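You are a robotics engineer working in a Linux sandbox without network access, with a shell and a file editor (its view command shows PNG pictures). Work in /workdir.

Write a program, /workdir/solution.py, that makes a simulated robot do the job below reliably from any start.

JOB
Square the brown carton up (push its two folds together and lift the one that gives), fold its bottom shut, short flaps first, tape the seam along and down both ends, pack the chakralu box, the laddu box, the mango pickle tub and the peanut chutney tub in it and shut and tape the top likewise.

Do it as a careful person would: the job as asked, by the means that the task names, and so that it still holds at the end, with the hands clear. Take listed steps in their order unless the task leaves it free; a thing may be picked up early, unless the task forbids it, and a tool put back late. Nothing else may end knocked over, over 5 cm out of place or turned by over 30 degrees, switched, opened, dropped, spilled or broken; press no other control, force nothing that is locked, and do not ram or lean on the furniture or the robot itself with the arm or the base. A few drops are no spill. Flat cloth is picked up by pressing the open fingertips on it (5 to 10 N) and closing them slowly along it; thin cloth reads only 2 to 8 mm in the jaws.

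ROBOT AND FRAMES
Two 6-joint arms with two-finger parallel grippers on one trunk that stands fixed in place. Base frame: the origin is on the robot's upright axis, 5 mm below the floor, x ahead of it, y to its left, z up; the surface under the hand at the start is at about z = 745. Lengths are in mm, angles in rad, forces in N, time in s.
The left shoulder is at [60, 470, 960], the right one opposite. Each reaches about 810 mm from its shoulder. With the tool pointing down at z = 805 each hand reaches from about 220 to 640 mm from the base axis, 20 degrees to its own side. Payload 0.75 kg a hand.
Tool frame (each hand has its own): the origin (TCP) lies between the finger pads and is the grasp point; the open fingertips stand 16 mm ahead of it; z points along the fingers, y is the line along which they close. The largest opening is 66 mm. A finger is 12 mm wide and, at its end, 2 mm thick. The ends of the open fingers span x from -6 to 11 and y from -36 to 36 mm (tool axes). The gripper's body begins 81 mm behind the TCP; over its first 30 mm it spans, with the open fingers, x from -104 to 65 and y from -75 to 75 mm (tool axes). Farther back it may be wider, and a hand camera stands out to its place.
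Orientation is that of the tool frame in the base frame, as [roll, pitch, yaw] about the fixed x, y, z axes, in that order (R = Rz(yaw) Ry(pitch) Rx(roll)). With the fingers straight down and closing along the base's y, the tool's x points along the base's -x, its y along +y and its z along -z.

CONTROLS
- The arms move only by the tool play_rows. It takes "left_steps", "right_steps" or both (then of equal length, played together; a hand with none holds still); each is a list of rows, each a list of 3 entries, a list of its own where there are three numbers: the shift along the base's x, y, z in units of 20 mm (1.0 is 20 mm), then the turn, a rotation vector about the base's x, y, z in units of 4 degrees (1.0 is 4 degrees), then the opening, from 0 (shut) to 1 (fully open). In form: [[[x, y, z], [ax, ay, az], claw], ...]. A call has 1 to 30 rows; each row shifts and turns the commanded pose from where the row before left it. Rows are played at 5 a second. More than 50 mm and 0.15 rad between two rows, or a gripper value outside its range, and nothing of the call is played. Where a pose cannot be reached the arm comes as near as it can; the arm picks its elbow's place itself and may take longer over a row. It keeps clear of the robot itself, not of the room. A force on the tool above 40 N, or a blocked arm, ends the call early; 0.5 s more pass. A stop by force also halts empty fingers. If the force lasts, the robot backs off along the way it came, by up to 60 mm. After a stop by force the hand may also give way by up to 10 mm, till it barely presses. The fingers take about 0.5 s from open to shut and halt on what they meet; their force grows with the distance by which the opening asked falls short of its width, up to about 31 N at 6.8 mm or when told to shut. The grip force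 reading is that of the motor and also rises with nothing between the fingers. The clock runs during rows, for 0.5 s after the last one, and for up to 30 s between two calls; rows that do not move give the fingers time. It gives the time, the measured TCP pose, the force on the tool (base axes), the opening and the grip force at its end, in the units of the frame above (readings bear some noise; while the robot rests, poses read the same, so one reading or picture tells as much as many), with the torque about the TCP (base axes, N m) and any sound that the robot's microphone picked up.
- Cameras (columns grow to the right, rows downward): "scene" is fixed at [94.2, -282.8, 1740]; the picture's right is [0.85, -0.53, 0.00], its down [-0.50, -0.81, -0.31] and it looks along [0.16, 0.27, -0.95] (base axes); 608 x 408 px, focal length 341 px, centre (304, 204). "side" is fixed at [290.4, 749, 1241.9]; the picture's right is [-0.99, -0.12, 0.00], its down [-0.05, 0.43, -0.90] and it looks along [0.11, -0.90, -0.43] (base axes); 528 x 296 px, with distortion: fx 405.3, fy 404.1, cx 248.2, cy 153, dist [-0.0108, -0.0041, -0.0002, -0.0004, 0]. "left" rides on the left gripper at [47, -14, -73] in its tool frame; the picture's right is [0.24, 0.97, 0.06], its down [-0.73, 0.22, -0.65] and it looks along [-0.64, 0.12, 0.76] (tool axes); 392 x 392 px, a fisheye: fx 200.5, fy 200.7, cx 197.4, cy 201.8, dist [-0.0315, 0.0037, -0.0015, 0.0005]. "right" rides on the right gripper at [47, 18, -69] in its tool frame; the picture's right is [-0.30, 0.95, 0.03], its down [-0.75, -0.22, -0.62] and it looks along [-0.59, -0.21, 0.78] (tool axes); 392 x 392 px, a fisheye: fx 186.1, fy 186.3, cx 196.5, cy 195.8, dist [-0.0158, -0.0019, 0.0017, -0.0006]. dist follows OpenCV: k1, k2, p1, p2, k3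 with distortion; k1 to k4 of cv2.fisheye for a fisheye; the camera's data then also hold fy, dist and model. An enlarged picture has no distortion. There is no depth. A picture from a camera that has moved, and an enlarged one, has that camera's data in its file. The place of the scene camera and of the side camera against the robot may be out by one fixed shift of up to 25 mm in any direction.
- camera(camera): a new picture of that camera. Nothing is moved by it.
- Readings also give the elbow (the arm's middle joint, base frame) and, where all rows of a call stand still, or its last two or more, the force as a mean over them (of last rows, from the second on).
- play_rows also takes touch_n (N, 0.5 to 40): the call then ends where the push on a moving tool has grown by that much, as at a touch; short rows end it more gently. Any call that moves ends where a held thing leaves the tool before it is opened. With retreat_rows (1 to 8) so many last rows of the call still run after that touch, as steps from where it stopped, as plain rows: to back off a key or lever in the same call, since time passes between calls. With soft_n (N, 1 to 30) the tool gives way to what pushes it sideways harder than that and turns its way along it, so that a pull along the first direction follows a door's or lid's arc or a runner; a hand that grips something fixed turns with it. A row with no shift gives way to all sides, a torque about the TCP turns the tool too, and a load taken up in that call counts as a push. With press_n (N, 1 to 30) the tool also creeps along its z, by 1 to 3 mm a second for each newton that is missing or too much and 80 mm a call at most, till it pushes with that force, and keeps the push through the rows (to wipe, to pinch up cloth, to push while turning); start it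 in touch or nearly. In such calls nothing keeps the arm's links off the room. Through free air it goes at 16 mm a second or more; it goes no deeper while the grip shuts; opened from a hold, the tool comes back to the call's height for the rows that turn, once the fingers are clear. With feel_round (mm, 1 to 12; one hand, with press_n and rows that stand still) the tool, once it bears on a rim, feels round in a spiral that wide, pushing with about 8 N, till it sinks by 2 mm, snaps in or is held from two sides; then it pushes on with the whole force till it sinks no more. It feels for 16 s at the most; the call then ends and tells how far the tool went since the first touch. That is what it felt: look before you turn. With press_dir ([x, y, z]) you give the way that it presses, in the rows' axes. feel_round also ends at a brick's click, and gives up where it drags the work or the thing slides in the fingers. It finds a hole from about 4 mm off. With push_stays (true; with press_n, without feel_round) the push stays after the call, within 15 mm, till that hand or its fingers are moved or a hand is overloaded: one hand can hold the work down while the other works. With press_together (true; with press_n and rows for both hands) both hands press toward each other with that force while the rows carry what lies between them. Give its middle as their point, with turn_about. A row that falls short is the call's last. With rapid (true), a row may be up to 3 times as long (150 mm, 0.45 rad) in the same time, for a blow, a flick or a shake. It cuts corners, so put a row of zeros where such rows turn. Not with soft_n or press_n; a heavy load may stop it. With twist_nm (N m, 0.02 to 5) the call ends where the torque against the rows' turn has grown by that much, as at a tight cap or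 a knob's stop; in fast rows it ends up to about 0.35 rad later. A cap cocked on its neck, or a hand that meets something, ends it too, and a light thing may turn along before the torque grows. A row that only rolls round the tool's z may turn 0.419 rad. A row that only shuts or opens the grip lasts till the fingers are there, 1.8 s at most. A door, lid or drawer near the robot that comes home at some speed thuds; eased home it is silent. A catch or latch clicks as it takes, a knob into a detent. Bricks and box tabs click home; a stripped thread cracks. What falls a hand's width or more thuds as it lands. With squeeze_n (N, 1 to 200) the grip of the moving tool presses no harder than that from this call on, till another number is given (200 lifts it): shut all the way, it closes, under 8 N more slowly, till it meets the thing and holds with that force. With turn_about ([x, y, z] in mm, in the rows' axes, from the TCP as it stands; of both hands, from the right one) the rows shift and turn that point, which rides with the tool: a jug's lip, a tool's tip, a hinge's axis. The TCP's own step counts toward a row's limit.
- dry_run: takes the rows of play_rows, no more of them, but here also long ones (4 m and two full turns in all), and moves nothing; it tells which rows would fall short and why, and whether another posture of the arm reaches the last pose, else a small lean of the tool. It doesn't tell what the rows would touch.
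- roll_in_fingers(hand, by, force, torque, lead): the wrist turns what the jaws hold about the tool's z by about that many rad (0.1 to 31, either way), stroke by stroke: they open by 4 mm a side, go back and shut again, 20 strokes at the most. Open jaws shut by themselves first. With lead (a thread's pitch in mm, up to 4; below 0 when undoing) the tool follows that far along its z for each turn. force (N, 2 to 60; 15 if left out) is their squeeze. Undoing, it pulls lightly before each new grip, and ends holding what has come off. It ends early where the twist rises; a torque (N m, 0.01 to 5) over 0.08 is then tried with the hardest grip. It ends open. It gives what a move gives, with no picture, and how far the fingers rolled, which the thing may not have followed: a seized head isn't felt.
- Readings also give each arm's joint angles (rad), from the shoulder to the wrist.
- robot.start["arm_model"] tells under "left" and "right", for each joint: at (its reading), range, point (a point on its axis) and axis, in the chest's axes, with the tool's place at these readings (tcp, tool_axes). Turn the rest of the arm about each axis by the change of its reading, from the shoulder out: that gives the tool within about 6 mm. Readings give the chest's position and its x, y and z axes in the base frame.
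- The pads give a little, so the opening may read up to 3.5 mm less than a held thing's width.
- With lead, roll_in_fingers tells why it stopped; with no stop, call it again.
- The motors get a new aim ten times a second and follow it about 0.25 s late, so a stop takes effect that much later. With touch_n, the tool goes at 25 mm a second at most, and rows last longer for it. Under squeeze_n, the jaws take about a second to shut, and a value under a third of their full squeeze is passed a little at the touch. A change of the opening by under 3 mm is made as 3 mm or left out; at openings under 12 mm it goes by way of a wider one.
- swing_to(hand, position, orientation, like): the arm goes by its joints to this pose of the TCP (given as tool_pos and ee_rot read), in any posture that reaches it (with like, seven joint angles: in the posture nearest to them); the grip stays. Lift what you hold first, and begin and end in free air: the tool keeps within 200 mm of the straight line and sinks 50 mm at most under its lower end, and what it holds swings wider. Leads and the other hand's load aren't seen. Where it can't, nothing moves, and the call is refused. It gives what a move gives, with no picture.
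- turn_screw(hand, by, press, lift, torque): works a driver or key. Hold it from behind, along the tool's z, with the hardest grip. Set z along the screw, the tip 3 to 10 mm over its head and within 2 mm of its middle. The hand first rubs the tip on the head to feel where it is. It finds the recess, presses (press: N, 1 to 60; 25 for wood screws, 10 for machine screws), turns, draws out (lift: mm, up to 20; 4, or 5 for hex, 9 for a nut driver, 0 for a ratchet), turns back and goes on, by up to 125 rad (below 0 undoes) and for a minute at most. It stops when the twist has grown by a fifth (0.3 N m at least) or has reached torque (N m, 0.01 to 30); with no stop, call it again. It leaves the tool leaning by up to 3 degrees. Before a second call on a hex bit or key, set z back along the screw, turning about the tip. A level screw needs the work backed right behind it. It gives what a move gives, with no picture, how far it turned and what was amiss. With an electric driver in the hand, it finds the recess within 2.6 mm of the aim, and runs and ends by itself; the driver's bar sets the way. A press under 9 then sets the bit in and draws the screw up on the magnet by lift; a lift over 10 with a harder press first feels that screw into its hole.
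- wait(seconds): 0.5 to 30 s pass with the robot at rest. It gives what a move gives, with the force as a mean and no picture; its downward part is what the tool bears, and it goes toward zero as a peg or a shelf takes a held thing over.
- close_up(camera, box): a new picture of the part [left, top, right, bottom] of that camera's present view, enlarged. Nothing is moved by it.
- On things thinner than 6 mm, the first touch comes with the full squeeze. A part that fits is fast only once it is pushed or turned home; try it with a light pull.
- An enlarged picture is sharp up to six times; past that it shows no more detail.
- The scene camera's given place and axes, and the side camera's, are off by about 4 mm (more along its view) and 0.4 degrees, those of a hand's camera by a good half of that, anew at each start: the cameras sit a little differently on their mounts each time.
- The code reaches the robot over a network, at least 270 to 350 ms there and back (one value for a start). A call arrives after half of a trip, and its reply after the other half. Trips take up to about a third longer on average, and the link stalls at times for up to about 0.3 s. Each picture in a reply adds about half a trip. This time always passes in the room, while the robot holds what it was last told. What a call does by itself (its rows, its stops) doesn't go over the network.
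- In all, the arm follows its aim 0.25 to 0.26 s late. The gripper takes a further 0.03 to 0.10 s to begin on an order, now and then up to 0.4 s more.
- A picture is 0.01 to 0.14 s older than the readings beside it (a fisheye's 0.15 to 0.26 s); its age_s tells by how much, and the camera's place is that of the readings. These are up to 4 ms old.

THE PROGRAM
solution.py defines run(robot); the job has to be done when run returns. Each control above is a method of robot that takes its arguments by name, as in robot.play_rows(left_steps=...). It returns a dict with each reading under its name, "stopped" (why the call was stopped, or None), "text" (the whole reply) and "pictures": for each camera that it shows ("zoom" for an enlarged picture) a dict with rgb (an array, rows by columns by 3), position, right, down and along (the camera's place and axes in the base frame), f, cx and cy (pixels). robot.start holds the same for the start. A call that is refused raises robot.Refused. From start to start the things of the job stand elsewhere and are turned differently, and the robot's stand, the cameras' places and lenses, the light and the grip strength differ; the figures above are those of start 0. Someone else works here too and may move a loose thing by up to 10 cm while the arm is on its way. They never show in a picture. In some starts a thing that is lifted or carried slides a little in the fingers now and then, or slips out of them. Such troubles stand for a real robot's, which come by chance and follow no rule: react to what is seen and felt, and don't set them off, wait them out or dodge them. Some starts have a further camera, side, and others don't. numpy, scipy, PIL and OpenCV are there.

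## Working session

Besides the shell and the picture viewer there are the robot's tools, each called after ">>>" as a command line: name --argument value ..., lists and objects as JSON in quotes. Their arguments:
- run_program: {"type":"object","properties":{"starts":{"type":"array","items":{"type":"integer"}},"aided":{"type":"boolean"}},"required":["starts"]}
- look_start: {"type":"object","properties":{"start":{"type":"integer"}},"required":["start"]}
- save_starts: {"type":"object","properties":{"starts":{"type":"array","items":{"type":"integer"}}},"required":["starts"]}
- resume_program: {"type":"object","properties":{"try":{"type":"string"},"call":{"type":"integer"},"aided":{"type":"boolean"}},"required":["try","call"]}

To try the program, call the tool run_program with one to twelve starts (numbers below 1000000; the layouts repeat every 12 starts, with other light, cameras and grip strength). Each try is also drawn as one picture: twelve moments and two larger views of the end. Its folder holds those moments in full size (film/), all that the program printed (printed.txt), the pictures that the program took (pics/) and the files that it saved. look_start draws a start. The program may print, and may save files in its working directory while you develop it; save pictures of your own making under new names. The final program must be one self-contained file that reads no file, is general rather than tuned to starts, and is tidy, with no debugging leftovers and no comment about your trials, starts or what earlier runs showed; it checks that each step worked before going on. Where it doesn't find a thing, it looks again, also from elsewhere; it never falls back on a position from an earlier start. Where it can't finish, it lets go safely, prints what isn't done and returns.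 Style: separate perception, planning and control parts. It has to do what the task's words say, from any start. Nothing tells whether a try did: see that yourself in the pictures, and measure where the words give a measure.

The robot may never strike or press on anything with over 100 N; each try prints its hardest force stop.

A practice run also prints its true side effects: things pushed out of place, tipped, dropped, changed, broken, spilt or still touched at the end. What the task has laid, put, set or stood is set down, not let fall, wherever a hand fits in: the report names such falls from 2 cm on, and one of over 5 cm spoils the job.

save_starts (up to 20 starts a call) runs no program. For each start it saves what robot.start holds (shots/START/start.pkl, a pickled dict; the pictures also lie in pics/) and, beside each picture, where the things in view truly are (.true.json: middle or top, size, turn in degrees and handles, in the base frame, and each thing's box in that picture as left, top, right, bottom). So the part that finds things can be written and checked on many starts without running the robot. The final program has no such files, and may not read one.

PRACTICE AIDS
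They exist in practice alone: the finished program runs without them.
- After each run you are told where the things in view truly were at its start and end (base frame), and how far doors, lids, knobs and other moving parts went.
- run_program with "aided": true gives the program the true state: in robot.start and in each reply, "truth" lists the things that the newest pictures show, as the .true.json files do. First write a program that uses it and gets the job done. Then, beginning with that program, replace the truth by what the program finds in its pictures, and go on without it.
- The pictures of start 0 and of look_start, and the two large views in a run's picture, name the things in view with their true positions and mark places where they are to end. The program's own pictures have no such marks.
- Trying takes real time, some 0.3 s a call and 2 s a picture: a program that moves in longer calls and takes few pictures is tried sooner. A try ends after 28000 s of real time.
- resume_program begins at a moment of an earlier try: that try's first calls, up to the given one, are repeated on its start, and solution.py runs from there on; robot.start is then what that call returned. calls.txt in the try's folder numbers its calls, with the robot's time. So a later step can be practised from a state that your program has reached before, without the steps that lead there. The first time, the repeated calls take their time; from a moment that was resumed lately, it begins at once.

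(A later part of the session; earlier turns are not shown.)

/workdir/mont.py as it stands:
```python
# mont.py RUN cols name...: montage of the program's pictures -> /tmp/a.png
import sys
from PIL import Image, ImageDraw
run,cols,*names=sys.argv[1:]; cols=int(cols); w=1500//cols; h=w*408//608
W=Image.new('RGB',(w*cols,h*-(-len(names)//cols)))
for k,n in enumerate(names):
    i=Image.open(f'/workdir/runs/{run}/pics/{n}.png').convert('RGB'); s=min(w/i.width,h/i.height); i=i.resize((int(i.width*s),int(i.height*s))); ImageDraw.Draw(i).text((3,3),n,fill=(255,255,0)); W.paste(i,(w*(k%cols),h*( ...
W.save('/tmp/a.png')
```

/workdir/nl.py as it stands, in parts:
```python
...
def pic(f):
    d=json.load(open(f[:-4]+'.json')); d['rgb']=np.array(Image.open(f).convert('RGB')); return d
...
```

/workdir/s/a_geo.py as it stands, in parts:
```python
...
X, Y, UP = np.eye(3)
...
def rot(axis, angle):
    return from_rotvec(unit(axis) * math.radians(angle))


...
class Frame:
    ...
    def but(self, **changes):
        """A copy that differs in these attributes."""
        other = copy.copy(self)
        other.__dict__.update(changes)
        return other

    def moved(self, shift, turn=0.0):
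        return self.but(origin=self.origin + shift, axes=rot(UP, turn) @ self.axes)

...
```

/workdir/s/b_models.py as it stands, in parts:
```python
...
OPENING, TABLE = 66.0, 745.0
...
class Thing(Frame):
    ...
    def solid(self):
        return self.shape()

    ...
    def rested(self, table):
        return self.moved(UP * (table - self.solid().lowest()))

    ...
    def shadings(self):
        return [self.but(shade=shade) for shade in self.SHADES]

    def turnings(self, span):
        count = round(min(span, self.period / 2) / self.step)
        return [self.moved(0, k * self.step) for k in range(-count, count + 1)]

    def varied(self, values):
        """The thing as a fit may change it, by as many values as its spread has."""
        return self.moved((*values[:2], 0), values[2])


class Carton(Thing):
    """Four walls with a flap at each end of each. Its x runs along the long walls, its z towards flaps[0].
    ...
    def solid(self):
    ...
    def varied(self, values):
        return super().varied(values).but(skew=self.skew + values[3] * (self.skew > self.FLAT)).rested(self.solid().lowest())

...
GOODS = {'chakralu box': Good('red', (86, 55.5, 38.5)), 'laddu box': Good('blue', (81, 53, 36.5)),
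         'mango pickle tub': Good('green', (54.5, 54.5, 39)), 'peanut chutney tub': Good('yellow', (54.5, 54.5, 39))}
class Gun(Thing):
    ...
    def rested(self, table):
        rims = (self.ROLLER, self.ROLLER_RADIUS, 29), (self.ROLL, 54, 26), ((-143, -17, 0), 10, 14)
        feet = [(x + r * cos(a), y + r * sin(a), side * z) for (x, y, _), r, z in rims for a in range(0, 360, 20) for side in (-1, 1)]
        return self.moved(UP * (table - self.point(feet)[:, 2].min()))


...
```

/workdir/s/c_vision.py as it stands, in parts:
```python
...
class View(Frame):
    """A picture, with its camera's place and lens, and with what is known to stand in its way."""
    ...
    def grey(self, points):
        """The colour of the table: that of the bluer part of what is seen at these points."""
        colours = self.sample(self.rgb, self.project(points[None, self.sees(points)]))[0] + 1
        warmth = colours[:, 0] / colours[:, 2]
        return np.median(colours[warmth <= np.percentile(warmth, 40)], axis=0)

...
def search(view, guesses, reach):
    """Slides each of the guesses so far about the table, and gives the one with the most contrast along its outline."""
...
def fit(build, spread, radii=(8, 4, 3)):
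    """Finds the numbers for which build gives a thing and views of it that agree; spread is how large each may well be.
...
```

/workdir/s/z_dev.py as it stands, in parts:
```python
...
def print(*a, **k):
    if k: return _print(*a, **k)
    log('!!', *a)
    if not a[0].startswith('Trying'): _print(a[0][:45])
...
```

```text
truly, at the start (base frame, mm): brown carton middle [452.0, 68.0, 746.0], turned -113.0 degrees; chakralu box middle [493.0, 277.0, 765.0], turned -174.0 degrees; brown carton inside top [411.0, 85.0, 823.0], turned -113.0 degrees; laddu box middle [307.0, 266.0, 763.0], turned -167.0 degrees; mango pickle tub middle [349.0, -254.0, 764.0], turned -78.0 degrees; peanut chutney tub middle [306.0, -375.0, 764.0], turned -58.0 degrees; brown carton right bottom flap middle [302.0, -69.0, 749.0], turned to -0.0 degrees (shut 90.0, open 0.0); brown carton back wall middle [394.0, -70.0, 755.0], turned to 178.0 degrees (shut 90.0, open 0.0); brown carton back bottom flap middle [312.0, -36.0, 755.0], turned to 0.0 degrees (shut 90.0, open 0.0); brown carton back top flap middle [476.0, -105.0, 755.0], turned to 0.0 degrees (shut 90.0, open 0.0); brown carton left bottom flap middle [388.0, 133.0, 752.0], turned to 0.0 degrees (shut 90.0, open 0.0); brown carton front bottom flap middle [371.0, 102.0, 746.0], turned to 0.0 degrees (shut 90.0, open 0.0); brown carton left wall middle [466.0, 100.0, 752.0], turned to 2.0 degrees (shut 90.0, open 0.0); red tape gun middle [550.0, -310.0, 773.0], turned 48.0 degrees; brown carton left top flap middle [544.0, 67.0, 752.0], turned to 0.0 degrees (shut 90.0, open 0.0); brown carton front top flap middle [534.0, 33.0, 746.0], turned to 0.0 degrees (shut 90.0, open 0.0)
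truly, at the end (base frame, mm): brown carton middle [485.0, -71.0, 797.0], turned -58.0 degrees; chakralu box middle [483.0, -159.0, 772.0], turned -148.0 degrees; brown carton inside top [420.0, -111.0, 752.0], turned -58.0 degrees; laddu box middle [408.0, -34.0, 771.0], turned 32.0 degrees; mango pickle tub middle [448.0, -89.0, 767.0], turned -78.0 degrees; peanut chutney tub middle [389.0, -129.0, 767.0], turned 93.0 degrees
truly, parts that move: brown carton right bottom flap turns from 90 (shut) to 0 (open) degrees: -0 at the start, -0 to 130.8 on the way, 89.7 at the end; brown carton back wall turns from 90 (shut) to 0 (open) degrees: 178 at the start, 45 to 178 on the way, 90.1 at the end; brown carton back bottom flap turns from 90 (shut) to 0 (open) degrees: 0 at the start, 0 to 90.6 on the way, 90 at the end; brown carton back top flap turns from 90 (shut) to 0 (open) degrees: 0 at the start, -0.5 to 90.3 on the way, 90.2 at the end; brown carton left bottom flap turns from 90 (shut) to 0 (open) degrees: 0 at the start, 0 to 126.2 on the way, 89.7 at the end; brown carton front bottom flap turns from 90 (shut) to 0 (open) degrees: 0 at the start, -0.7 to 90.4 on the way, 90 at the end; brown carton left wall turns from 90 (shut) to 0 (open) degrees: 2 at the start, 2 to 135 on the way, 89.9 at the end; brown carton left top flap turns from 90 (shut) to 0 (open) degrees: 0 at the start, -1 to 126 on the way, 90 at the end
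The carton is packed and taped.

start 151: the program ran to its end; ended at 2217 s after 797 calls; force stops 0; side effects: none; picture: runs/112_start151/film.png
truly, at the start (base frame, mm): chakralu box middle [352.0, 273.0, 757.0], turned 14.0 degrees; brown carton inside top [295.0, 76.0, 817.0], turned -84.0 degrees; laddu box middle [308.0, -376.0, 756.0], turned 166.0 degrees; mango pickle tub middle [484.0, 275.0, 758.0], turned -62.0 degrees; peanut chutney tub middle [468.0, -323.0, 758.0], turned -86.0 degrees; brown carton left top flap middle [420.0, 124.0, 747.0], turned to 0.0 degrees (shut 90.0, open 0.0); brown carton left wall middle [336.0, 115.0, 747.0], turned to 2.0 degrees (shut 90.0, open 0.0); brown carton front top flap middle [428.0, 89.0, 740.0], turned to 0.0 degrees (shut 90.0, open 0.0); brown carton left bottom flap middle [251.0, 107.0, 747.0], turned to 0.0 degrees (shut 90.0, open 0.0); brown carton front bottom flap middle [251.0, 71.0, 740.0], turned to 0.0 degrees (shut 90.0, open 0.0); brown carton back bottom flap middle [266.0, -78.0, 749.0], turned to 0.0 degrees (shut 90.0, open 0.0); brown carton right bottom flap middle [273.0, -112.0, 743.0], turned to -0.0 degrees (shut 90.0, open 0.0); brown carton back wall middle [354.0, -69.0, 749.0], turned to 178.0 degrees (shut 90.0, open 0.0); brown carton right wall middle [358.0, -104.0, 743.0], turned to 2.0 degrees (shut 90.0, open 0.0); brown carton back top flap middle [443.0, -60.0, 749.0], turned to 0.0 degrees (shut 90.0, open 0.0); brown carton right top flap middle [442.0, -95.0, 743.0], turned to -0.0 degrees (shut 90.0, open 0.0)
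truly, at the end (base frame, mm): brown carton middle [471.0, -129.0, 791.0], turned -52.0 degrees; chakralu box middle [480.0, -214.0, 764.0], turned -144.0 degrees; brown carton inside top [411.0, -177.0, 746.0], turned -52.0 degrees; laddu box middle [397.0, -101.0, 763.0], turned -142.0 degrees; mango pickle tub middle [442.0, -160.0, 762.0], turned 123.0 degrees; peanut chutney tub middle [382.0, -197.0, 762.0], turned 68.0 degrees; red tape gun middle [408.0, -450.0, 767.0], turned 33.0 degrees; brown carton back wall middle [350.0, -224.0, 791.0], turned to 90.1 degrees (shut 90.0, open 0.0); brown carton back top flap middle [380.0, -200.0, 841.0], turned to 90.2 degrees (shut 90.0, open 0.0); brown carton right top flap middle [456.0, -234.0, 838.0], turned to 90.0 degrees (shut 90.0, open 0.0)
truly, parts that move: brown carton left top flap turns from 90 (shut) to 0 (open) degrees: 0 at the start, 0 to 121.9 on the way, 90 at the end; brown carton left wall turns from 90 (shut) to 0 (open) degrees: 2 at the start, 2 to 135 on the way, 89.9 at the end; brown carton front top flap turns from 90 (shut) to 0 (open) degrees: 0 at the start, -0.8 to 90.7 on the way, 90.3 at the end; brown carton left bottom flap turns from 90 (shut) to 0 (open) degrees: 0 at the start, 0 to 125.9 on the way, 89.7 at the end; brown carton front bottom flap turns from 90 (shut) to 0 (open) degrees: 0 at the start, -0.6 to 90.3 on the way, 90 at the end; brown carton back bottom flap turns from 90 (shut) to 0 (open) degrees: 0 at the start, 0 to 90.7 on the way, 90 at the end; brown carton right bottom flap turns from 90 (shut) to 0 (open) degrees: -0 at the start, -0 to 131.8 on the way, 89.7 at the end; brown carton back wall turns from 90 (shut) to 0 (open) degrees: 178 at the start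, 45 to 178 on the way, 90.1 at the end
The carton is packed and taped.

start 152: the program ran to its end; ended at 2221 s after 792 calls; force stops 0; side effects: none; picture: runs/112_start152/film.png
truly, at the start (base frame, mm): chakralu box middle [411.0, 296.0, 750.0], turned -8.0 degrees; brown carton inside top [355.0, 38.0, 809.0], turned -87.0 degrees; laddu box middle [503.0, 370.0, 749.0], turned -25.0 degrees; mango pickle tub middle [329.0, -280.0, 750.0], turned -72.0 degrees; peanut chutney tub middle [448.0, -258.0, 750.0], turned -67.0 degrees; brown carton back bottom flap middle [317.0, -114.0, 742.0], turned to 0.0 degrees (shut 90.0, open 0.0); brown carton back wall middle [406.0, -109.0, 742.0], turned to 178.0 degrees (shut 90.0, open 0.0); brown carton right wall middle [408.0, -145.0, 735.0], turned to 2.0 degrees (shut 90.0, open 0.0); brown carton front bottom flap middle [310.0, 36.0, 733.0], turned to 0.0 degrees (shut 90.0, open 0.0); brown carton left bottom flap middle [313.0, 71.0, 739.0], turned to 0.0 degrees (shut 90.0, open 0.0); brown carton back top flap middle [495.0, -105.0, 742.0], turned to 0.0 degrees (shut 90.0, open 0.0); brown carton left wall middle [397.0, 75.0, 739.0], turned to 2.0 degrees (shut 90.0, open 0.0); brown carton right top flap middle [493.0, -140.0, 735.0], turned to -0.0 degrees (shut 90.0, open 0.0); brown carton front top flap middle [488.0, 45.0, 733.0], turned to 0.0 degrees (shut 90.0, open 0.0); brown carton left top flap middle [482.0, 79.0, 739.0], turned to 0.0 degrees (shut 90.0, open 0.0); carton leaflet middle [766.0, -18.0, 864.0], turned -80.0 degrees
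truly, at the end (base frame, mm): brown carton middle [480.0, -76.0, 783.0], turned -58.0 degrees; chakralu box middle [480.0, -163.0, 757.0], turned 32.0 degrees; brown carton inside top [415.0, -117.0, 739.0], turned -58.0 degrees; laddu box middle [409.0, -43.0, 756.0], turned 32.0 degrees; mango pickle tub middle [447.0, -95.0, 753.0], turned -103.0 degrees; peanut chutney tub middle [385.0, -135.0, 753.0], turned 114.0 degrees
truly, parts that move: brown carton back bottom flap turns from 90 (shut) to 0 (open) degrees: 0 at the start, 0 to 90.5 on the way, 90 at the end; brown carton back wall turns from 90 (shut) to 0 (open) degrees: 178 at the start, 45 to 178 on the way, 90.1 at the end; brown carton right wall turns from 90 (shut) to 0 (open) degrees: 2 at the start, 2 to 135 on the way, 89.9 at the end; brown carton front bottom flap turns from 90 (shut) to 0 (open) degrees: 0 at the start, -0.8 to 90.3 on the way, 90 at the end; brown carton left bottom flap turns from 90 (shut) to 0 (open) degrees: 0 at the start, 0 to 120.9 on the way, 89.7 at the end; brown carton back top flap turns from 90 (shut) to 0 (open) degrees: 0 at the start, -1.1 to 90.3 on the way, 90.2 at the end; brown carton left wall turns from 90 (shut) to 0 (open) degrees: 2 at the start, 2 to 135 on the way, 89.9 at the end; brown carton right top flap turns from 90 (shut) to 0 (open) degrees: -0 at the start, -0.7 to 128 on the way, 90 at the end
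The carton is packed and taped.

start 153: the program ran to its end; ended at 2282 s after 804 calls; force stops 0; side effects: none; picture: runs/112_start153/film.png
truly, at the start (base frame, mm): brown carton middle [337.0, 58.0, 737.0], turned -89.0 degrees; chakralu box middle [312.0, 256.0, 755.0], turned 34.0 degrees; brown carton inside top [293.0, 57.0, 813.0], turned -89.0 degrees; laddu box middle [430.0, 250.0, 754.0], turned 27.0 degrees; mango pickle tub middle [353.0, -395.0, 754.0], turned -113.0 degrees; peanut chutney tub middle [242.0, -296.0, 754.0], turned -69.0 degrees; brown carton left wall middle [336.0, 93.0, 743.0], turned to 2.0 degrees (shut 90.0, open 0.0); brown carton left top flap middle [421.0, 95.0, 743.0], turned to 0.0 degrees (shut 90.0, open 0.0); brown carton front top flap middle [426.0, 60.0, 737.0], turned to 0.0 degrees (shut 90.0, open 0.0); brown carton left bottom flap middle [252.0, 91.0, 743.0], turned to 0.0 degrees (shut 90.0, open 0.0); brown carton front bottom flap middle [248.0, 56.0, 737.0], turned to 0.0 degrees (shut 90.0, open 0.0); brown carton back wall middle [341.0, -92.0, 746.0], turned to 178.0 degrees (shut 90.0, open 0.0); brown carton back bottom flap middle [252.0, -94.0, 746.0], turned to 0.0 degrees (shut 90.0, open 0.0); brown carton back top flap middle [430.0, -90.0, 746.0], turned to 0.0 degrees (shut 90.0, open 0.0); carton leaflet middle [732.0, -4.0, 867.0], turned -89.0 degrees
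truly, at the end (base frame, mm): brown carton middle [474.0, -79.0, 787.0], turned -59.0 degrees; chakralu box middle [472.0, -166.0, 762.0], turned 32.0 degrees; brown carton inside top [408.0, -120.0, 743.0], turned -59.0 degrees; laddu box middle [396.0, -39.0, 761.0], turned -148.0 degrees; mango pickle tub middle [439.0, -96.0, 757.0], turned 160.0 degrees; peanut chutney tub middle [378.0, -139.0, 757.0], turned 21.0 degrees
truly, parts that move: brown carton left wall turns from 90 (shut) to 0 (open) degrees: 2 at the start, 2 to 135 on the way, 89.9 at the end; brown carton left top flap turns from 90 (shut) to 0 (open) degrees: 0 at the start, 0 to 124.1 on the way, 90 at the end; brown carton front top flap turns from 90 (shut) to 0 (open) degrees: 0 at the start, -0.5 to 90.7 on the way, 90.3 at the end; brown carton left bottom flap turns from 90 (shut) to 0 (open) degrees: 0 at the start, 0 to 125.7 on the way, 89.7 at the end; brown carton front bottom flap turns from 90 (shut) to 0 (open) degrees: 0 at the start, -0.7 to 90.3 on the way, 90 at the end; brown carton back wall turns from 90 (shut) to 0 (open) degrees: 178 at the start, 45 to 178 on the way, 90.1 at the end; brown carton back bottom flap turns from 90 (shut) to 0 (open) degrees: 0 at the start, 0 to 90.7 on the way, 90 at the end; brown carton back top flap turns from 90 (shut) to 0 (open) degrees: 0 at the start, -0.2 to 90.3 on the way, 90.2 at the end
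The carton is packed and taped.

start 154: the program ran to its end; ended at 2180 s after 764 calls; force stops 0; side effects: none; picture: runs/112_start154/film.png
truly, at the start (base frame, mm): chakralu box middle [413.0, 253.0, 756.0], turned 13.0 degrees; brown carton inside top [387.0, -10.0, 816.0], turned -82.0 degrees; laddu box middle [531.0, 275.0, 755.0], turned 45.0 degrees; mango pickle tub middle [351.0, -387.0, 757.0], turned -74.0 degrees; peanut chutney tub middle [430.0, -307.0, 757.0], turned -84.0 degrees; brown carton back bottom flap middle [365.0, -165.0, 748.0], turned to 0.0 degrees (shut 90.0, open 0.0); brown carton left bottom flap middle [342.0, 18.0, 746.0], turned to 0.0 degrees (shut 90.0, open 0.0); brown carton left wall middle [426.0, 31.0, 746.0], turned to 2.0 degrees (shut 90.0, open 0.0); brown carton right bottom flap middle [374.0, -199.0, 742.0], turned to -0.0 degrees (shut 90.0, open 0.0); brown carton front bottom flap middle [343.0, -17.0, 739.0], turned to 0.0 degrees (shut 90.0, open 0.0); brown carton back wall middle [453.0, -152.0, 748.0], turned to 178.0 degrees (shut 90.0, open 0.0); brown carton left top flap middle [510.0, 43.0, 746.0], turned to 0.0 degrees (shut 90.0, open 0.0); brown carton front top flap middle [519.0, 9.0, 739.0], turned to 0.0 degrees (shut 90.0, open 0.0); brown carton back top flap middle [541.0, -139.0, 748.0], turned to 0.0 degrees (shut 90.0, open 0.0); brown carton right top flap middle [542.0, -174.0, 742.0], turned to -0.0 degrees (shut 90.0, open 0.0)
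truly, at the end (base frame, mm): brown carton middle [479.0, -130.0, 790.0], turned -52.0 degrees; chakralu box middle [488.0, -214.0, 763.0], turned -142.0 degrees; brown carton inside top [418.0, -178.0, 745.0], turned -52.0 degrees; laddu box middle [407.0, -105.0, 762.0], turned 39.0 degrees; mango pickle tub middle [448.0, -151.0, 760.0], turned -97.0 degrees; peanut chutney tub middle [391.0, -199.0, 760.0], turned 101.0 degrees; brown carton back wall middle [358.0, -225.0, 790.0], turned to 90.1 degrees (shut 90.0, open 0.0); brown carton back top flap middle [388.0, -202.0, 840.0], turned to 90.2 degrees (shut 90.0, open 0.0); brown carton right top flap middle [464.0, -236.0, 836.0], turned to 90.0 degrees (shut 90.0, open 0.0)
truly, parts that move: brown carton back bottom flap turns from 90 (shut) to 0 (open) degrees: 0 at the start, 0 to 90.5 on the way, 90 at the end; brown carton left bottom flap turns from 90 (shut) to 0 (open) degrees: 0 at the start, 0 to 129.2 on the way, 89.7 at the end; brown carton left wall turns from 90 (shut) to 0 (open) degrees: 2 at the start, 2 to 135 on the way, 89.9 at the end; brown carton right bottom flap turns from 90 (shut) to 0 (open) degrees: -0 at the start, -0 to 133.7 on the way, 89.7 at the end; brown carton front bottom flap turns from 90 (shut) to 0 (open) degrees: 0 at the start, -1.4 to 90.3 on the way, 90 at the end; brown carton back wall turns from 90 (shut) to 0 (open) degrees: 178 at the start, 45 to 178 on the way, 90.1 at the end; brown carton left top flap turns from 90 (shut) to 0 (open) degrees: 0 at the start, 0 to 129.8 on the way, 90 at the end; brown carton front top flap turns from 90 (shut) to 0 (open) degrees: 0 at the start, -2 to 90.8 on the way, 90.3 at the end
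The carton is packed and taped.

start 155: the program ran to its end; ended at 2250 s after 841 calls; force stops 0; side effects: none; picture: runs/112_start155/film.png
truly, at the start (base frame, mm): brown carton middle [446.0, 51.0, 744.0], turned -79.0 degrees; chakralu box middle [569.0, 262.0, 762.0], turned -157.0 degrees; brown carton inside top [402.0, 43.0, 820.0], turned -79.0 degrees; laddu box middle [435.0, 315.0, 760.0], turned -155.0 degrees; mango pickle tub middle [531.0, -264.0, 761.0], turned -56.0 degrees; peanut chutney tub middle [350.0, -313.0, 761.0], turned -83.0 degrees; brown carton left bottom flap middle [356.0, 70.0, 750.0], turned to 0.0 degrees (shut 90.0, open 0.0); brown carton left wall middle [440.0, 85.0, 750.0], turned to 2.0 degrees (shut 90.0, open 0.0); brown carton front bottom flap middle [359.0, 35.0, 744.0], turned to 0.0 degrees (shut 90.0, open 0.0); brown carton left top flap middle [523.0, 101.0, 750.0], turned to 0.0 degrees (shut 90.0, open 0.0); brown carton back bottom flap middle [386.0, -113.0, 753.0], turned to 0.0 degrees (shut 90.0, open 0.0); brown carton front top flap middle [533.0, 67.0, 744.0], turned to 0.0 degrees (shut 90.0, open 0.0); brown carton right bottom flap middle [396.0, -147.0, 746.0], turned to -0.0 degrees (shut 90.0, open 0.0); brown carton back wall middle [474.0, -96.0, 753.0], turned to 178.0 degrees (shut 90.0, open 0.0); brown carton right wall middle [480.0, -131.0, 746.0], turned to 2.0 degrees (shut 90.0, open 0.0); brown carton back top flap middle [561.0, -80.0, 753.0], turned to 0.0 degrees (shut 90.0, open 0.0)
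truly, at the end (base frame, mm): brown carton middle [478.0, -73.0, 794.0], turned -58.0 degrees; chakralu box middle [477.0, -161.0, 769.0], turned -148.0 degrees; brown carton inside top [412.0, -114.0, 750.0], turned -58.0 degrees; laddu box middle [404.0, -40.0, 768.0], turned 33.0 degrees; mango pickle tub middle [443.0, -92.0, 765.0], turned -57.0 degrees; peanut chutney tub middle [380.0, -134.0, 765.0], turned 66.0 degrees; red tape gun middle [480.0, -432.0, 771.0], turned -3.0 degrees
truly, parts that move: brown carton left bottom flap turns from 90 (shut) to 0 (open) degrees: 0 at the start, 0 to 128.3 on the way, 89.7 at the end; brown carton left wall turns from 90 (shut) to 0 (open) degrees: 2 at the start, 2 to 135 on the way, 89.9 at the end; brown carton front bottom flap turns from 90 (shut) to 0 (open) degrees: 0 at the start, -0.8 to 90.3 on the way, 90 at the end; brown carton left top flap turns from 90 (shut) to 0 (open) degrees: 0 at the start, -0.9 to 127.3 on the way, 90 at the end; brown carton back bottom flap turns from 90 (shut) to 0 (open) degrees: 0 at the start, 0 to 90.6 on the way, 90 at the end; brown carton front top flap turns from 90 (shut) to 0 (open) degrees: 0 at the start, -1.6 to 90.7 on the way, 90.3 at the end; brown carton right bottom flap turns from 90 (shut) to 0 (open) degrees: -0 at the start, -0 to 131.4 on the way, 89.7 at the end; brown carton back wall turns from 90 (shut) to 0 (open) degrees: 178 at the start, 45 to 178 on the way, 90.1 at the end
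The carton is packed and taped.
```

```bash
cd /workdir && cat s/g_control.py
```

```text
# ======================================================================= control

class Hand:
    """One arm with its gripper: what is read of it, what it aims at, and the pose that the robot was last told."""
    FRICTION = np.radians([0.17, 0.48, 0.42, 0.16, 0.29, 0.18])
    FRICTION_PER_NM = np.radians([0.0, 0.093, 0.0, 0.1, 0.0, 0.0])
    SAG_PER_NM = np.radians([0.0, 0.175, 0.125, 0.52, 0.25, 0.9])
    GIVE_PER_NM = np.radians([0.45, 0.55, 0.42, 1.7, 0.9, 3.0])

    def __init__(self, name, side, start):
        self.name, self.side, self.nominal = name, side, Arm(side)
        self.read(start)
        camera = View(start['pictures'][name])
        self.calibration = Calibration(side, self.reading.inner(Frame(camera.origin, camera.axes)))
        self.aim, self.grip, self.held, self.weight = self.joints, min(1.0, self.width / OPENING), None, 0.0
        self.told, self.slack, self.bias = self.reading, np.zeros(6), np.zeros(6)

    def read(self, reply):
        self.reading = Frame(reply[self.name + '_tool_pos'], Rotation.from_euler('xyz', reply[self.name + '_ee_rot']).as_matrix())
        self.width, self.force = reply[self.name + '_gripper_width'], vec(*reply[self.name + '_ft_force'])
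        coarse = np.delete(reply[self.name + '_joint angles'], 2)
        fine = self.nominal.posture(self.reading, coarse)
        self.joints = fine if fine is not None and np.abs(fine - coarse).max() < 0.01 else coarse

    @property
    def arm(self):
        return self.calibration.arm

    @property
    def tool(self):
        return self.arm.tool(self.joints)

    @property
    def goal(self):
        tool = self.arm.tool(self.aim)
        return Pose(tool.origin, tool.axes, self.grip)

    @property
    def has_lost_hold(self):
        return not self.held.fills(self.width)

    def balls(self, postures=None):
        postures = self.joints if postures is None else postures
        return self.arm.balls(postures, self.width, self.held.balls()) if self.held else self.arm.balls(postures, self.grip * OPENING)

    def solve(self, pose, near):
        q = self.arm.posture(pose, near)
        return None if q is None or self.arm.margin(q) < 0.03 else q

    def reach(self, pose, near):
        q = self.solve(pose, near)
        if q is None:
            raise Failed(f'a pose is out of reach of the {self.name} hand')
        return q

    def braced(self, pose, near):
        """The pose to aim at, so that the soft arm stands at the given one while its push acts."""
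        q = pose.push and self.solve(pose, near)
        if q is None:
            return pose
        tool = self.arm.tool(q - self.GIVE_PER_NM * self.arm.torques(q, pose.point(pose.push[0]), pose.axes @ pose.push[1]))
        return Pose(tool.origin, tool.axes, pose.grip)

    def command(self, q):
        """Aims at a posture. What the robot is to be told makes up for the joints' sag and friction."""
        self.slack = np.clip(self.slack + (q - self.aim) / math.radians(0.12), -1, 1)
        self.aim, own = q, self.arm.own_torques(q)
        load = self.arm.torques(q, self.goal.point(self.held.point(self.held.MASS)), -UP * self.weight) if self.held else 0.0
        friction = self.FRICTION + self.FRICTION_PER_NM * np.abs(own + load)
        self.told = self.nominal.tool(q + friction * self.slack - self.SAG_PER_NM * own - self.GIVE_PER_NM * load - self.bias)


class Rig:
    """Moves the two arms."""
    PARKED = np.radians([-30, -50, 140, 0, 80, 0])
    ROWS, BENT = 30, 0.05

    def __init__(self, robot):
        self.robot, self.heard = robot, ''
        self.hands = [Hand('left', 1, robot.start), Hand('right', -1, robot.start)]
        self.room = Room(self.hands)

    def call(self, control, moving, **arguments):
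        """Makes one call and takes its readings. Fails if the moving hands were stopped."""
        try:
            reply = getattr(self.robot, control)(**arguments)
        except self.robot.Refused as refusal:
            reply = dict(self.robot.wait(seconds=0.5), stopped=str(refusal))
        self.heard += reply.get('heard') or ''
        for hand in self.hands:
            hand.read(reply)
        if reply['stopped'] or 'out of reach' in reply['text'] or any(np.abs(hand.joints - hand.aim).max() > 0.6 for hand in moving):
            for hand in moving:
                hand.told, hand.aim = hand.reading, hand.joints
            raise Failed(reply['stopped'] or 'an arm did not get where it was sent')

    def wait(self, seconds=0.5):
        self.call('wait', [], seconds=seconds)

    def play(self, paths, **options):
        """Plays a list of (posture, grip) for each hand, five a second."""
        count, rows = max(map(len, paths.values())), {hand: [] for hand in paths}
        size = math.ceil(count / math.ceil(count / (self.ROWS - 4)))
        for k in range(count):
            before = {hand: hand.told for hand in paths}
            for hand, path in paths.items():
                q, hand.grip = path[min(k, len(path) - 1)]
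                hand.command(q)
            parts = max(before[hand].strides(hand.told, 48, 8.3) for hand in paths)
            for hand in paths:
                shift, turn = hand.told.origin - before[hand].origin, np.degrees(rotvec(hand.told.axes @ before[hand].axes.T))
                rows[hand] += [[(shift / 20 / parts).tolist(), (turn / 4 / parts).tolist(), float(hand.grip)]] * parts
            if len(rows[hand]) >= size or k == count - 1:
                self.call('play_rows', paths, **{hand.name + '_steps': rows[hand] for hand in paths}, **options)
                rows = {hand: [] for hand in paths}

    def trace(self, poses, speed, turn=30):
        """Takes each hand straight through its list of poses, all in step, at up to so many mm and degrees a second."""
        paths, last = {hand: [(hand.aim, hand.grip)] for hand in poses}, {hand: hand.goal for hand in poses}
        for k in range(max(map(len, poses.values()))):
            ends = {hand: hand.braced(own[min(k, len(own) - 1)], paths[hand][-1][0]) for hand, own in poses.items()}
            strides = max(last[hand].strides(end, speed / 5, turn / 5) for hand, end in ends.items())
            for hand, path in paths.items():
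                for pose in last[hand].towards(ends[hand], strides):
                    path.append((hand.reach(pose, path[-1][0]), pose.grip))
            last = ends
        self.play({hand: path[1:] for hand, path in paths.items()})

    def perform(self, ways, phase, speed, turn=30):
        self.trace({way.hand: way.poses(phase) for way in ways if phase in way.phases}, speed, turn)

    def arrive(self, ways, phase, speed, within):
        """Performs a phase in free air, and again with a corrected aim till the tools end within so many mm of their poses."""
        starts = {way: way.hand.goal for way in ways}
        self.perform(ways, phase, speed)
        for _ in range(2):
            ways = [way for way in ways if math.dist(way.hand.tool.origin, way.hand.goal.origin) > within]
            for way in ways:
                way.hand.bias = way.hand.bias + np.clip(way.hand.joints - way.hand.aim, -0.03, 0.03)
            if ways:
                self.trace({way.hand: [starts[way]] * 2 + way.poses(phase) for way in ways}, speed)

    def feel(self, steps):
        """Moves each hand on by its step, again and again, till something holds it back."""
        def lag_and_push(hand):
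            return np.array([hand.goal.origin - hand.tool.origin, -hand.force]) @ unit(steps[hand])

        free = {hand: lag_and_push(hand) for hand in steps}
        for _ in range(15):
            for hand in free:  # aimed directly, since over such short steps the joints' friction does not change sides
                hand.aim = hand.reach(hand.goal.moved(steps[hand]), hand.aim)
            self.play({hand: [(hand.aim, hand.grip)] for hand in free})
            free = {hand: free[hand] for hand in free if (lag_and_push(hand) < free[hand] + (4.5, 11)).all()}
            if not free:
                break

    def jaws(self, hand, grip, **options):
        self.play({hand: [(hand.aim, grip)] * 3}, **options)

    def swing(self, hand, q):
        """Goes by the joints, as is needed to pass a straight wrist. It also sets the robot's own commanded pose anew."""
        hand.command(q)
        position, orientation = hand.told.origin.tolist(), Rotation.from_matrix(hand.told.axes).as_euler('xyz').tolist()
        self.call('swing_to', [hand], hand=hand.name, position=position, orientation=orientation, like=np.insert(q, 2, 0).tolist())

    def travel(self, hand, goal, grip=None):
        """Takes one arm to a posture by a free way. Its jaws are set while it is parked."""
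        if grip not in (None, hand.grip):
            self.park(hand)
            hand.grip = grip
        if np.abs(hand.aim - goal).max() < 1e-6:
            return
        hand.bias, corners, path = np.zeros(6), np.array([hand.aim] + self.room.route(hand, goal)), []
        for leg in [corners] if hand.held else map(np.array, zip(corners, corners[1:])):
            marks = np.r_[0, np.degrees(np.abs(np.diff(leg, axis=0)) * vec(1.8, 1.8, 1.4, 1, 1, 1)).max(1).cumsum()]
            strides = math.ceil(marks[-1] / (4 if hand.held else 6))
            shares = np.cumsum([0.3, 0.65] + [1] * strides + [0.65, 0.3] if hand.held else [1] * strides + [0.5])
            path += list(np.transpose([np.interp(shares / shares[-1] * marks[-1], marks, joint) for joint in leg.T]))
        rows = []
        for q in path:
            if q[4] * (rows[-1][0] if rows else hand.aim)[4] < 0:
                before, after = (np.r_[q[:4], math.copysign(self.BENT, side * q[4]), q[5]] for side in (-1, 1))
                self.play({hand: rows + [(before, hand.grip)]})
                self.swing(hand, after)
                rows = []
            rows.append((np.r_[q[:4], math.copysign(max(abs(q[4]), self.BENT), q[4]), q[5]], hand.grip))
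        self.play({hand: rows})

    def begin(self, ways):
        for way in ways:
            self.travel(way.hand, way.path[0], way.poses('ready')[0].grip)

    def park(self, *hands):
        """Takes the arms out of the scene camera's view."""
        for hand in hands or sorted(self.hands, key=lambda hand: -hand.tool.origin[2]):
            self.travel(hand, self.PARKED)

    def back_off(self, hand):
        self.play({hand: [(q, hand.grip) for q in self.room.escape(hand)]})
        self.swing(hand, hand.aim)
```

View /workdir/runs/112_start144/film.png

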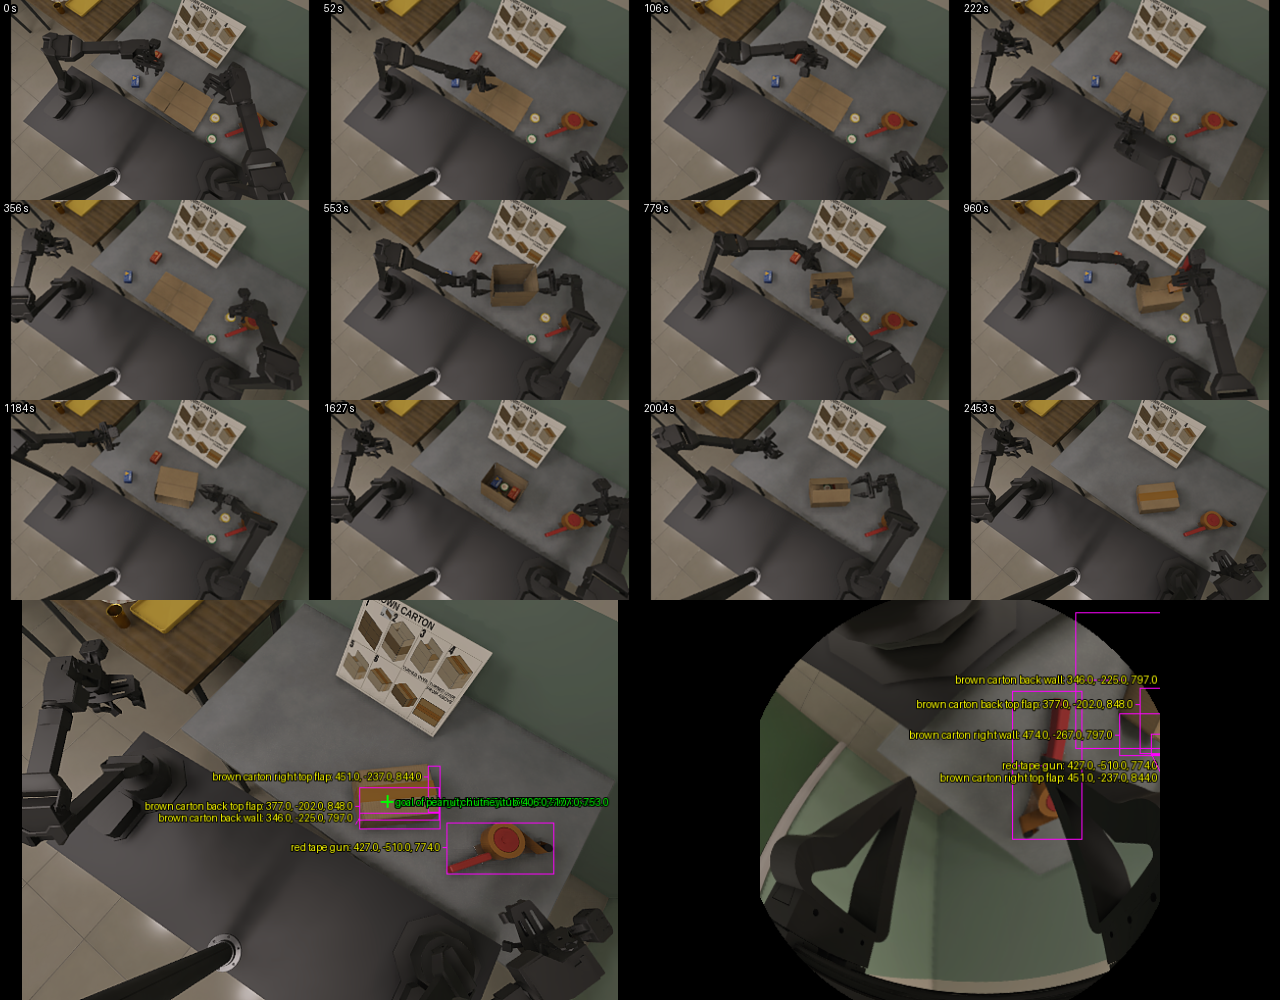

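```bash
cd /workdir && ls runs/112_start144/pics | grep png | sed 's/.png//' | awk -F_ '$1>580' | tr '\n' ' '
```

```text
585_zoom 589_zoom 596_zoom 598_right 602_right 610_zoom 619_zoom 620_zoom 624_zoom 626_right 629_right 639_zoom 648_zoom 649_zoom 650_zoom 651_zoom 652_zoom 653_zoom 654_zoom 655_zoom 656_zoom 657_zoom 662_zoom 663_zoom 666_zoom 667_zoom 668_zoom 671_zoom 672_zoom 673_zoom 674_zoom 675_zoom 676_zoom 677_zoom 681_right 685_zoom 686_zoom 687_zoom 688_zoom 689_zoom 690_zoom 691_zoom 692_zoom 695_right 700_right 707_right 711_right 718_zoom 719_zoom 720_zoom 721_zoom 722_zoom 723_zoom 724_zoom 725_zoom 726_zoom 727_zoom 733_zoom 737_zoom 747_zoom 757_zoom 758_zoom 765_zoom 782_zoom 783_zoom 789_zoom 809_zoom 810_zoom 817_zoom 821_zoom 829_zoom 831_right 835_right 857_zoom 858_zoom 859_zoom 862_zoom 864_right 869_right 890_zoom 891_zoom 892_zoom 895_zoom 897_right 901_right 917_zoom 919_zoom 920_right 968_zoom 969_zoom 970_zoom 974_left 979_right 981_zoom 
```

```bash
cd /workdir && python3 mont.py 112_start144 5 648_zoom 649_zoom 650_zoom 657_zoom 663_zoom 666_zoom 667_zoom 668_zoom 677_zoom 681_right 685_zoom 686_zoom 695_right 700_right 707_right 711_right 718_zoom 719_zoom 727_zoom 733_zoom; sed -n 832,862p runs/112_start144/calls.txt | tr '\n' ';'
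```

```text
832 2213.4 s camera;833 2216.0 s play_rows;834 2218.0 s play_rows;835 2219.3 s wait;836 2223.0 s play_rows;837 2226.7 s play_rows;838 2233.9 s play_rows;839 2238.9 s play_rows;840 2243.9 s play_rows;841 2248.8 s play_rows;842 2254.0 s play_rows;843 2255.0 s play_rows;844 2256.2 s swing_to;845 2258.7 s play_rows;846 2260.1 s play_rows;847 2260.4 s close_up;848 2265.5 s play_rows;849 2265.8 s close_up;850 2266.4 s camera;851 2270.4 s play_rows;852 2272.4 s play_rows;853 2274.2 s play_rows;854 2276.4 s play_rows;855 2278.3 s play_rows;856 2280.2 s play_rows;857 2282.5 s play_rows;858 2284.4 s play_rows;859 2286.2 s play_rows;860 2292.2 s play_rows;861 2298.1 s play_rows;862 2303.5 s play_rows;
```

View /tmp/a.png

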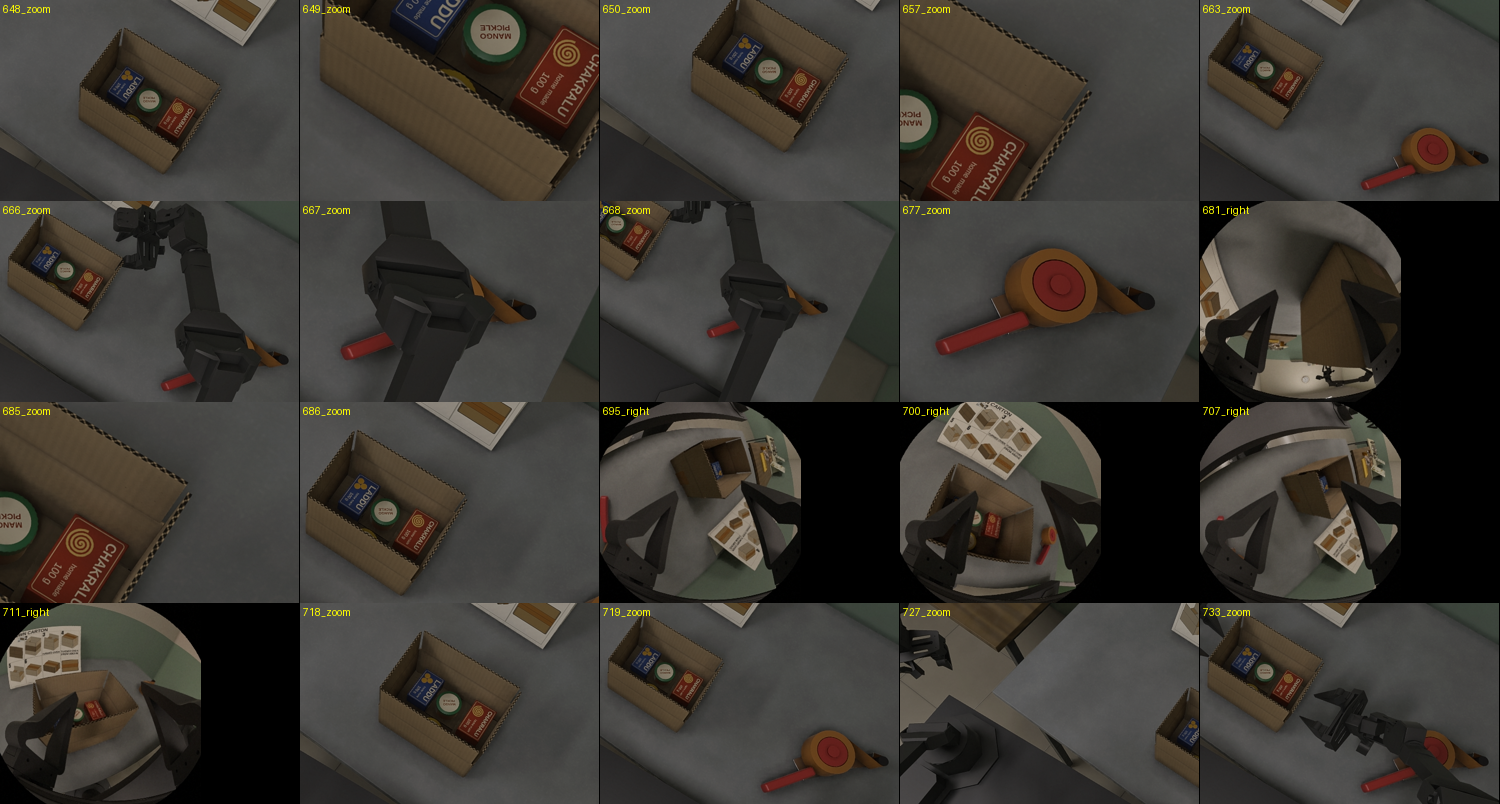

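```bash
cd /workdir && sed -n 762,846p runs/112_start144/calls.txt | sed 's/ s / /;s/play_rows/P/' | tr '\n' ';'; echo; grep -h "out of reach\|did not get" runs/*/log.txt | cut -c1-330 | tail -12
cat > t65.py <<'E'
from nl import *
R='/workdir/runs/112_start144/pics/'
P=lambda n:pic(R+n+'.png')
tab=np.array([(x,y,TABLE) for x in range(320,640,15) for y in range(-500,450,15)])
gs=View(P('000_scene')).grey(tab)
def loc(view,g,reach,span):
    out=[]
    for s in g.shadings():
        s=search(view,s.turnings(span),reach); v,((f,n),)=fit(lambda v:(s.varied(v),[view]),s.spread); t=s.varied(v)
        out.append((f/(n+10),t,f,n))
    return max(out,key=lambda a:a[0])
best=max((loc(View(P('648_zoom'),gs),Carton((407,-80,0),rot(UP,-94),90).but(flaps=np.array([[0.]*4,[90.]*4])).rested(h),40,12)+(h,) for h in range(725,770,4)),key=lambda a:a[0]); c=best[1]; h=best[-1]; print(best[0],c.origin,c.yaw,h)
for d in ((0,0,0),(2,0,0),(-3,0,0),(0,3,0),(-3,3,0),(-5,5,0)):
  for n in ('657_zoom','653_zoom','651_zoom'):
    v=View(P(n),gs).but(screens=[c.moved(d).solid()]); r=loc(v,GOODS['peanut chutney tub'].moved((560,-170,0)).rested(h),60,0); print(d,n,'%.2f'%r[0],r[1].origin,r[2:])
E
python3 t65.py
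```

```text
762 2044.5 wait;763 2044.8 camera;764 2046.6 P;765 2048.8 P;766 2050.2 wait;767 2050.6 camera;768 2053.2 P;769 2054.8 P;770 2056.1 wait;771 2059.8 P;772 2063.4 P;773 2070.6 P;774 2075.7 P;775 2076.8 P;776 2077.8 swing_to;777 2078.8 P;778 2080.6 swing_to;779 2086.8 P;780 2091.0 P;781 2094.7 P;782 2098.3 P;783 2099.7 P;784 2101.2 P;785 2103.6 P;786 2108.1 P;787 2111.9 P;788 2112.3 close_up;789 2113.5 close_up;790 2114.1 close_up;791 2118.8 P;792 2122.7 P;793 2123.0 close_up;794 2124.5 wait;795 2124.8 camera;796 2126.5 P;797 2129.0 P;798 2131.2 P;799 2132.5 wait;800 2132.8 camera;801 2135.3 P;802 2137.0 P;803 2138.3 wait;804 2142.0 P;805 2145.7 P;806 2152.8 P;807 2157.8 P;808 2158.9 P;809 2160.1 swing_to;810 2161.2 P;811 2162.9 swing_to;812 2169.4 P;813 2173.6 P;814 2177.3 P;815 2181.0 P;816 2182.4 P;817 2183.8 P;818 2186.2 P;819 2190.6 P;820 2194.5 P;821 2194.8 close_up;822 2196.1 close_up;823 2196.7 close_up;824 2201.5 P;825 2205.3 P;826 2205.7 close_up;827 2207.2 wait;828 2207.6 camera;829 2209.5 P;830 2211.8 P;831 2213.1 wait;832 2213.4 camera;833 2216.0 P;834 2218.0 P;835 2219.3 wait;836 2223.0 P;837 2226.7 P;838 2233.9 P;839 2238.9 P;840 2243.9 P;841 2248.8 P;842 2254.0 P;843 2255.0 P;844 2256.2 swing_to;845 2258.7 P;846 2260.1 P;
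#13 play_rows right hand out of reach, approached as far as the arm can: row 14 (row 14: joint 4 at its end (1 is at the shoulder); short by 10.0 mm and 0.035 rad)
#66 play_rows left hand out of reach, approached as far as the arm can: row 28 (row 28: the arm is stretched; short by 3.0 mm and 0.105 rad)
#95 play_rows right hand out of reach, approached as far as the arm can: row 22 (row 22: the arm is stretched; short by 3.0 mm and 0.122 rad)
#98 play_rows right hand out of reach, approached as far as the arm can: row 13 (row 13: the arm is stretched; short by 4.0 mm and 0.052 rad)
#98 play_rows right hand out of reach, approached as far as the arm can: row 2 (row 2: the arm would meet the other arm; short by 4.0 mm and 0.0 rad)
#324 play_rows left hand out of reach, approached as far as the arm can: row 7 (row 7: the arm would meet the robot's body; short by 6.0 mm and 0.017 rad)
#324 !! FAILED <run_path>.Failed: an arm did not get where it was sent
#384 play_rows right hand out of reach, approached as far as the arm can: row 16 (row 16: the arm can't take that pose from this posture; short by 26.0 mm and 0.122 rad)
#384 !! FAILED <run_path>.Failed: an arm did not get where it was sent
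#687 !! Trying to fold the top's far flap: a pose is out of reach of the right hand.
#712 !! Trying to fold the top's far flap: a pose is out of reach of the right hand.
#704 !! Trying to tape the top: an arm did not get where it was sent.
0.8756218905472637 [411.8 -93.8 797.3] -93.65234969350817 745
(0, 0, 0) 657_zoom 0.08 [ 536.  -194.   764.5] (np.int64(1), np.int64(3))
(0, 0, 0) 653_zoom 0.00 [ 524.  -170.   764.5] (np.int64(0), np.int64(0))
(0, 0, 0) 651_zoom 0.33 [ 539.9 -193.   764.5] (np.int64(5), np.int64(5))
(2, 0, 0) 657_zoom 0.09 [ 497.9 -174.2  764.5] (np.int64(2), np.int64(12))
(2, 0, 0) 653_zoom 0.00 [ 524.  -170.   764.5] (np.int64(0), np.int64(0))
(2, 0, 0) 651_zoom 0.00 [ 539.  -143.   764.5] (np.int64(0), np.int64(0))
(-3, 0, 0) 657_zoom 0.47 [ 532.2 -191.5  764.5] (np.int64(9), np.int64(9))
(-3, 0, 0) 653_zoom 0.00 [ 524.  -170.   764.5] (np.int64(0), np.int64(0))
(-3, 0, 0) 651_zoom 0.52 [ 541.6 -192.7  764.5] (np.int64(12), np.int64(13))
(0, 3, 0) 657_zoom 0.00 [ 503.  -167.   764.5] (np.int64(0), np.int64(1))
(0, 3, 0) 653_zoom 0.00 [ 524.  -170.   764.5] (np.int64(0), np.int64(0))
(0, 3, 0) 651_zoom 0.00 [ 539.  -143.   764.5] (np.int64(0), np.int64(0))
(-3, 3, 0) 657_zoom 0.00 [ 503.  -167.   764.5] (np.int64(0), np.int64(0))
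(-3, 3, 0) 653_zoom 0.00 [ 524.  -170.   764.5] (np.int64(0), np.int64(0))
(-3, 3, 0) 651_zoom 0.00 [ 539.  -143.   764.5] (np.int64(0), np.int64(0))
(-5, 5, 0) 657_zoom 0.08 [ 536.4 -194.2  764.5] (np.int64(2), np.int64(16))
(-5, 5, 0) 653_zoom 0.00 [ 524.  -170.   764.5] (np.int64(0), np.int64(0))
(-5, 5, 0) 651_zoom 0.47 [ 535.5 -192.4  764.3] (np.int64(15), np.int64(22))
```

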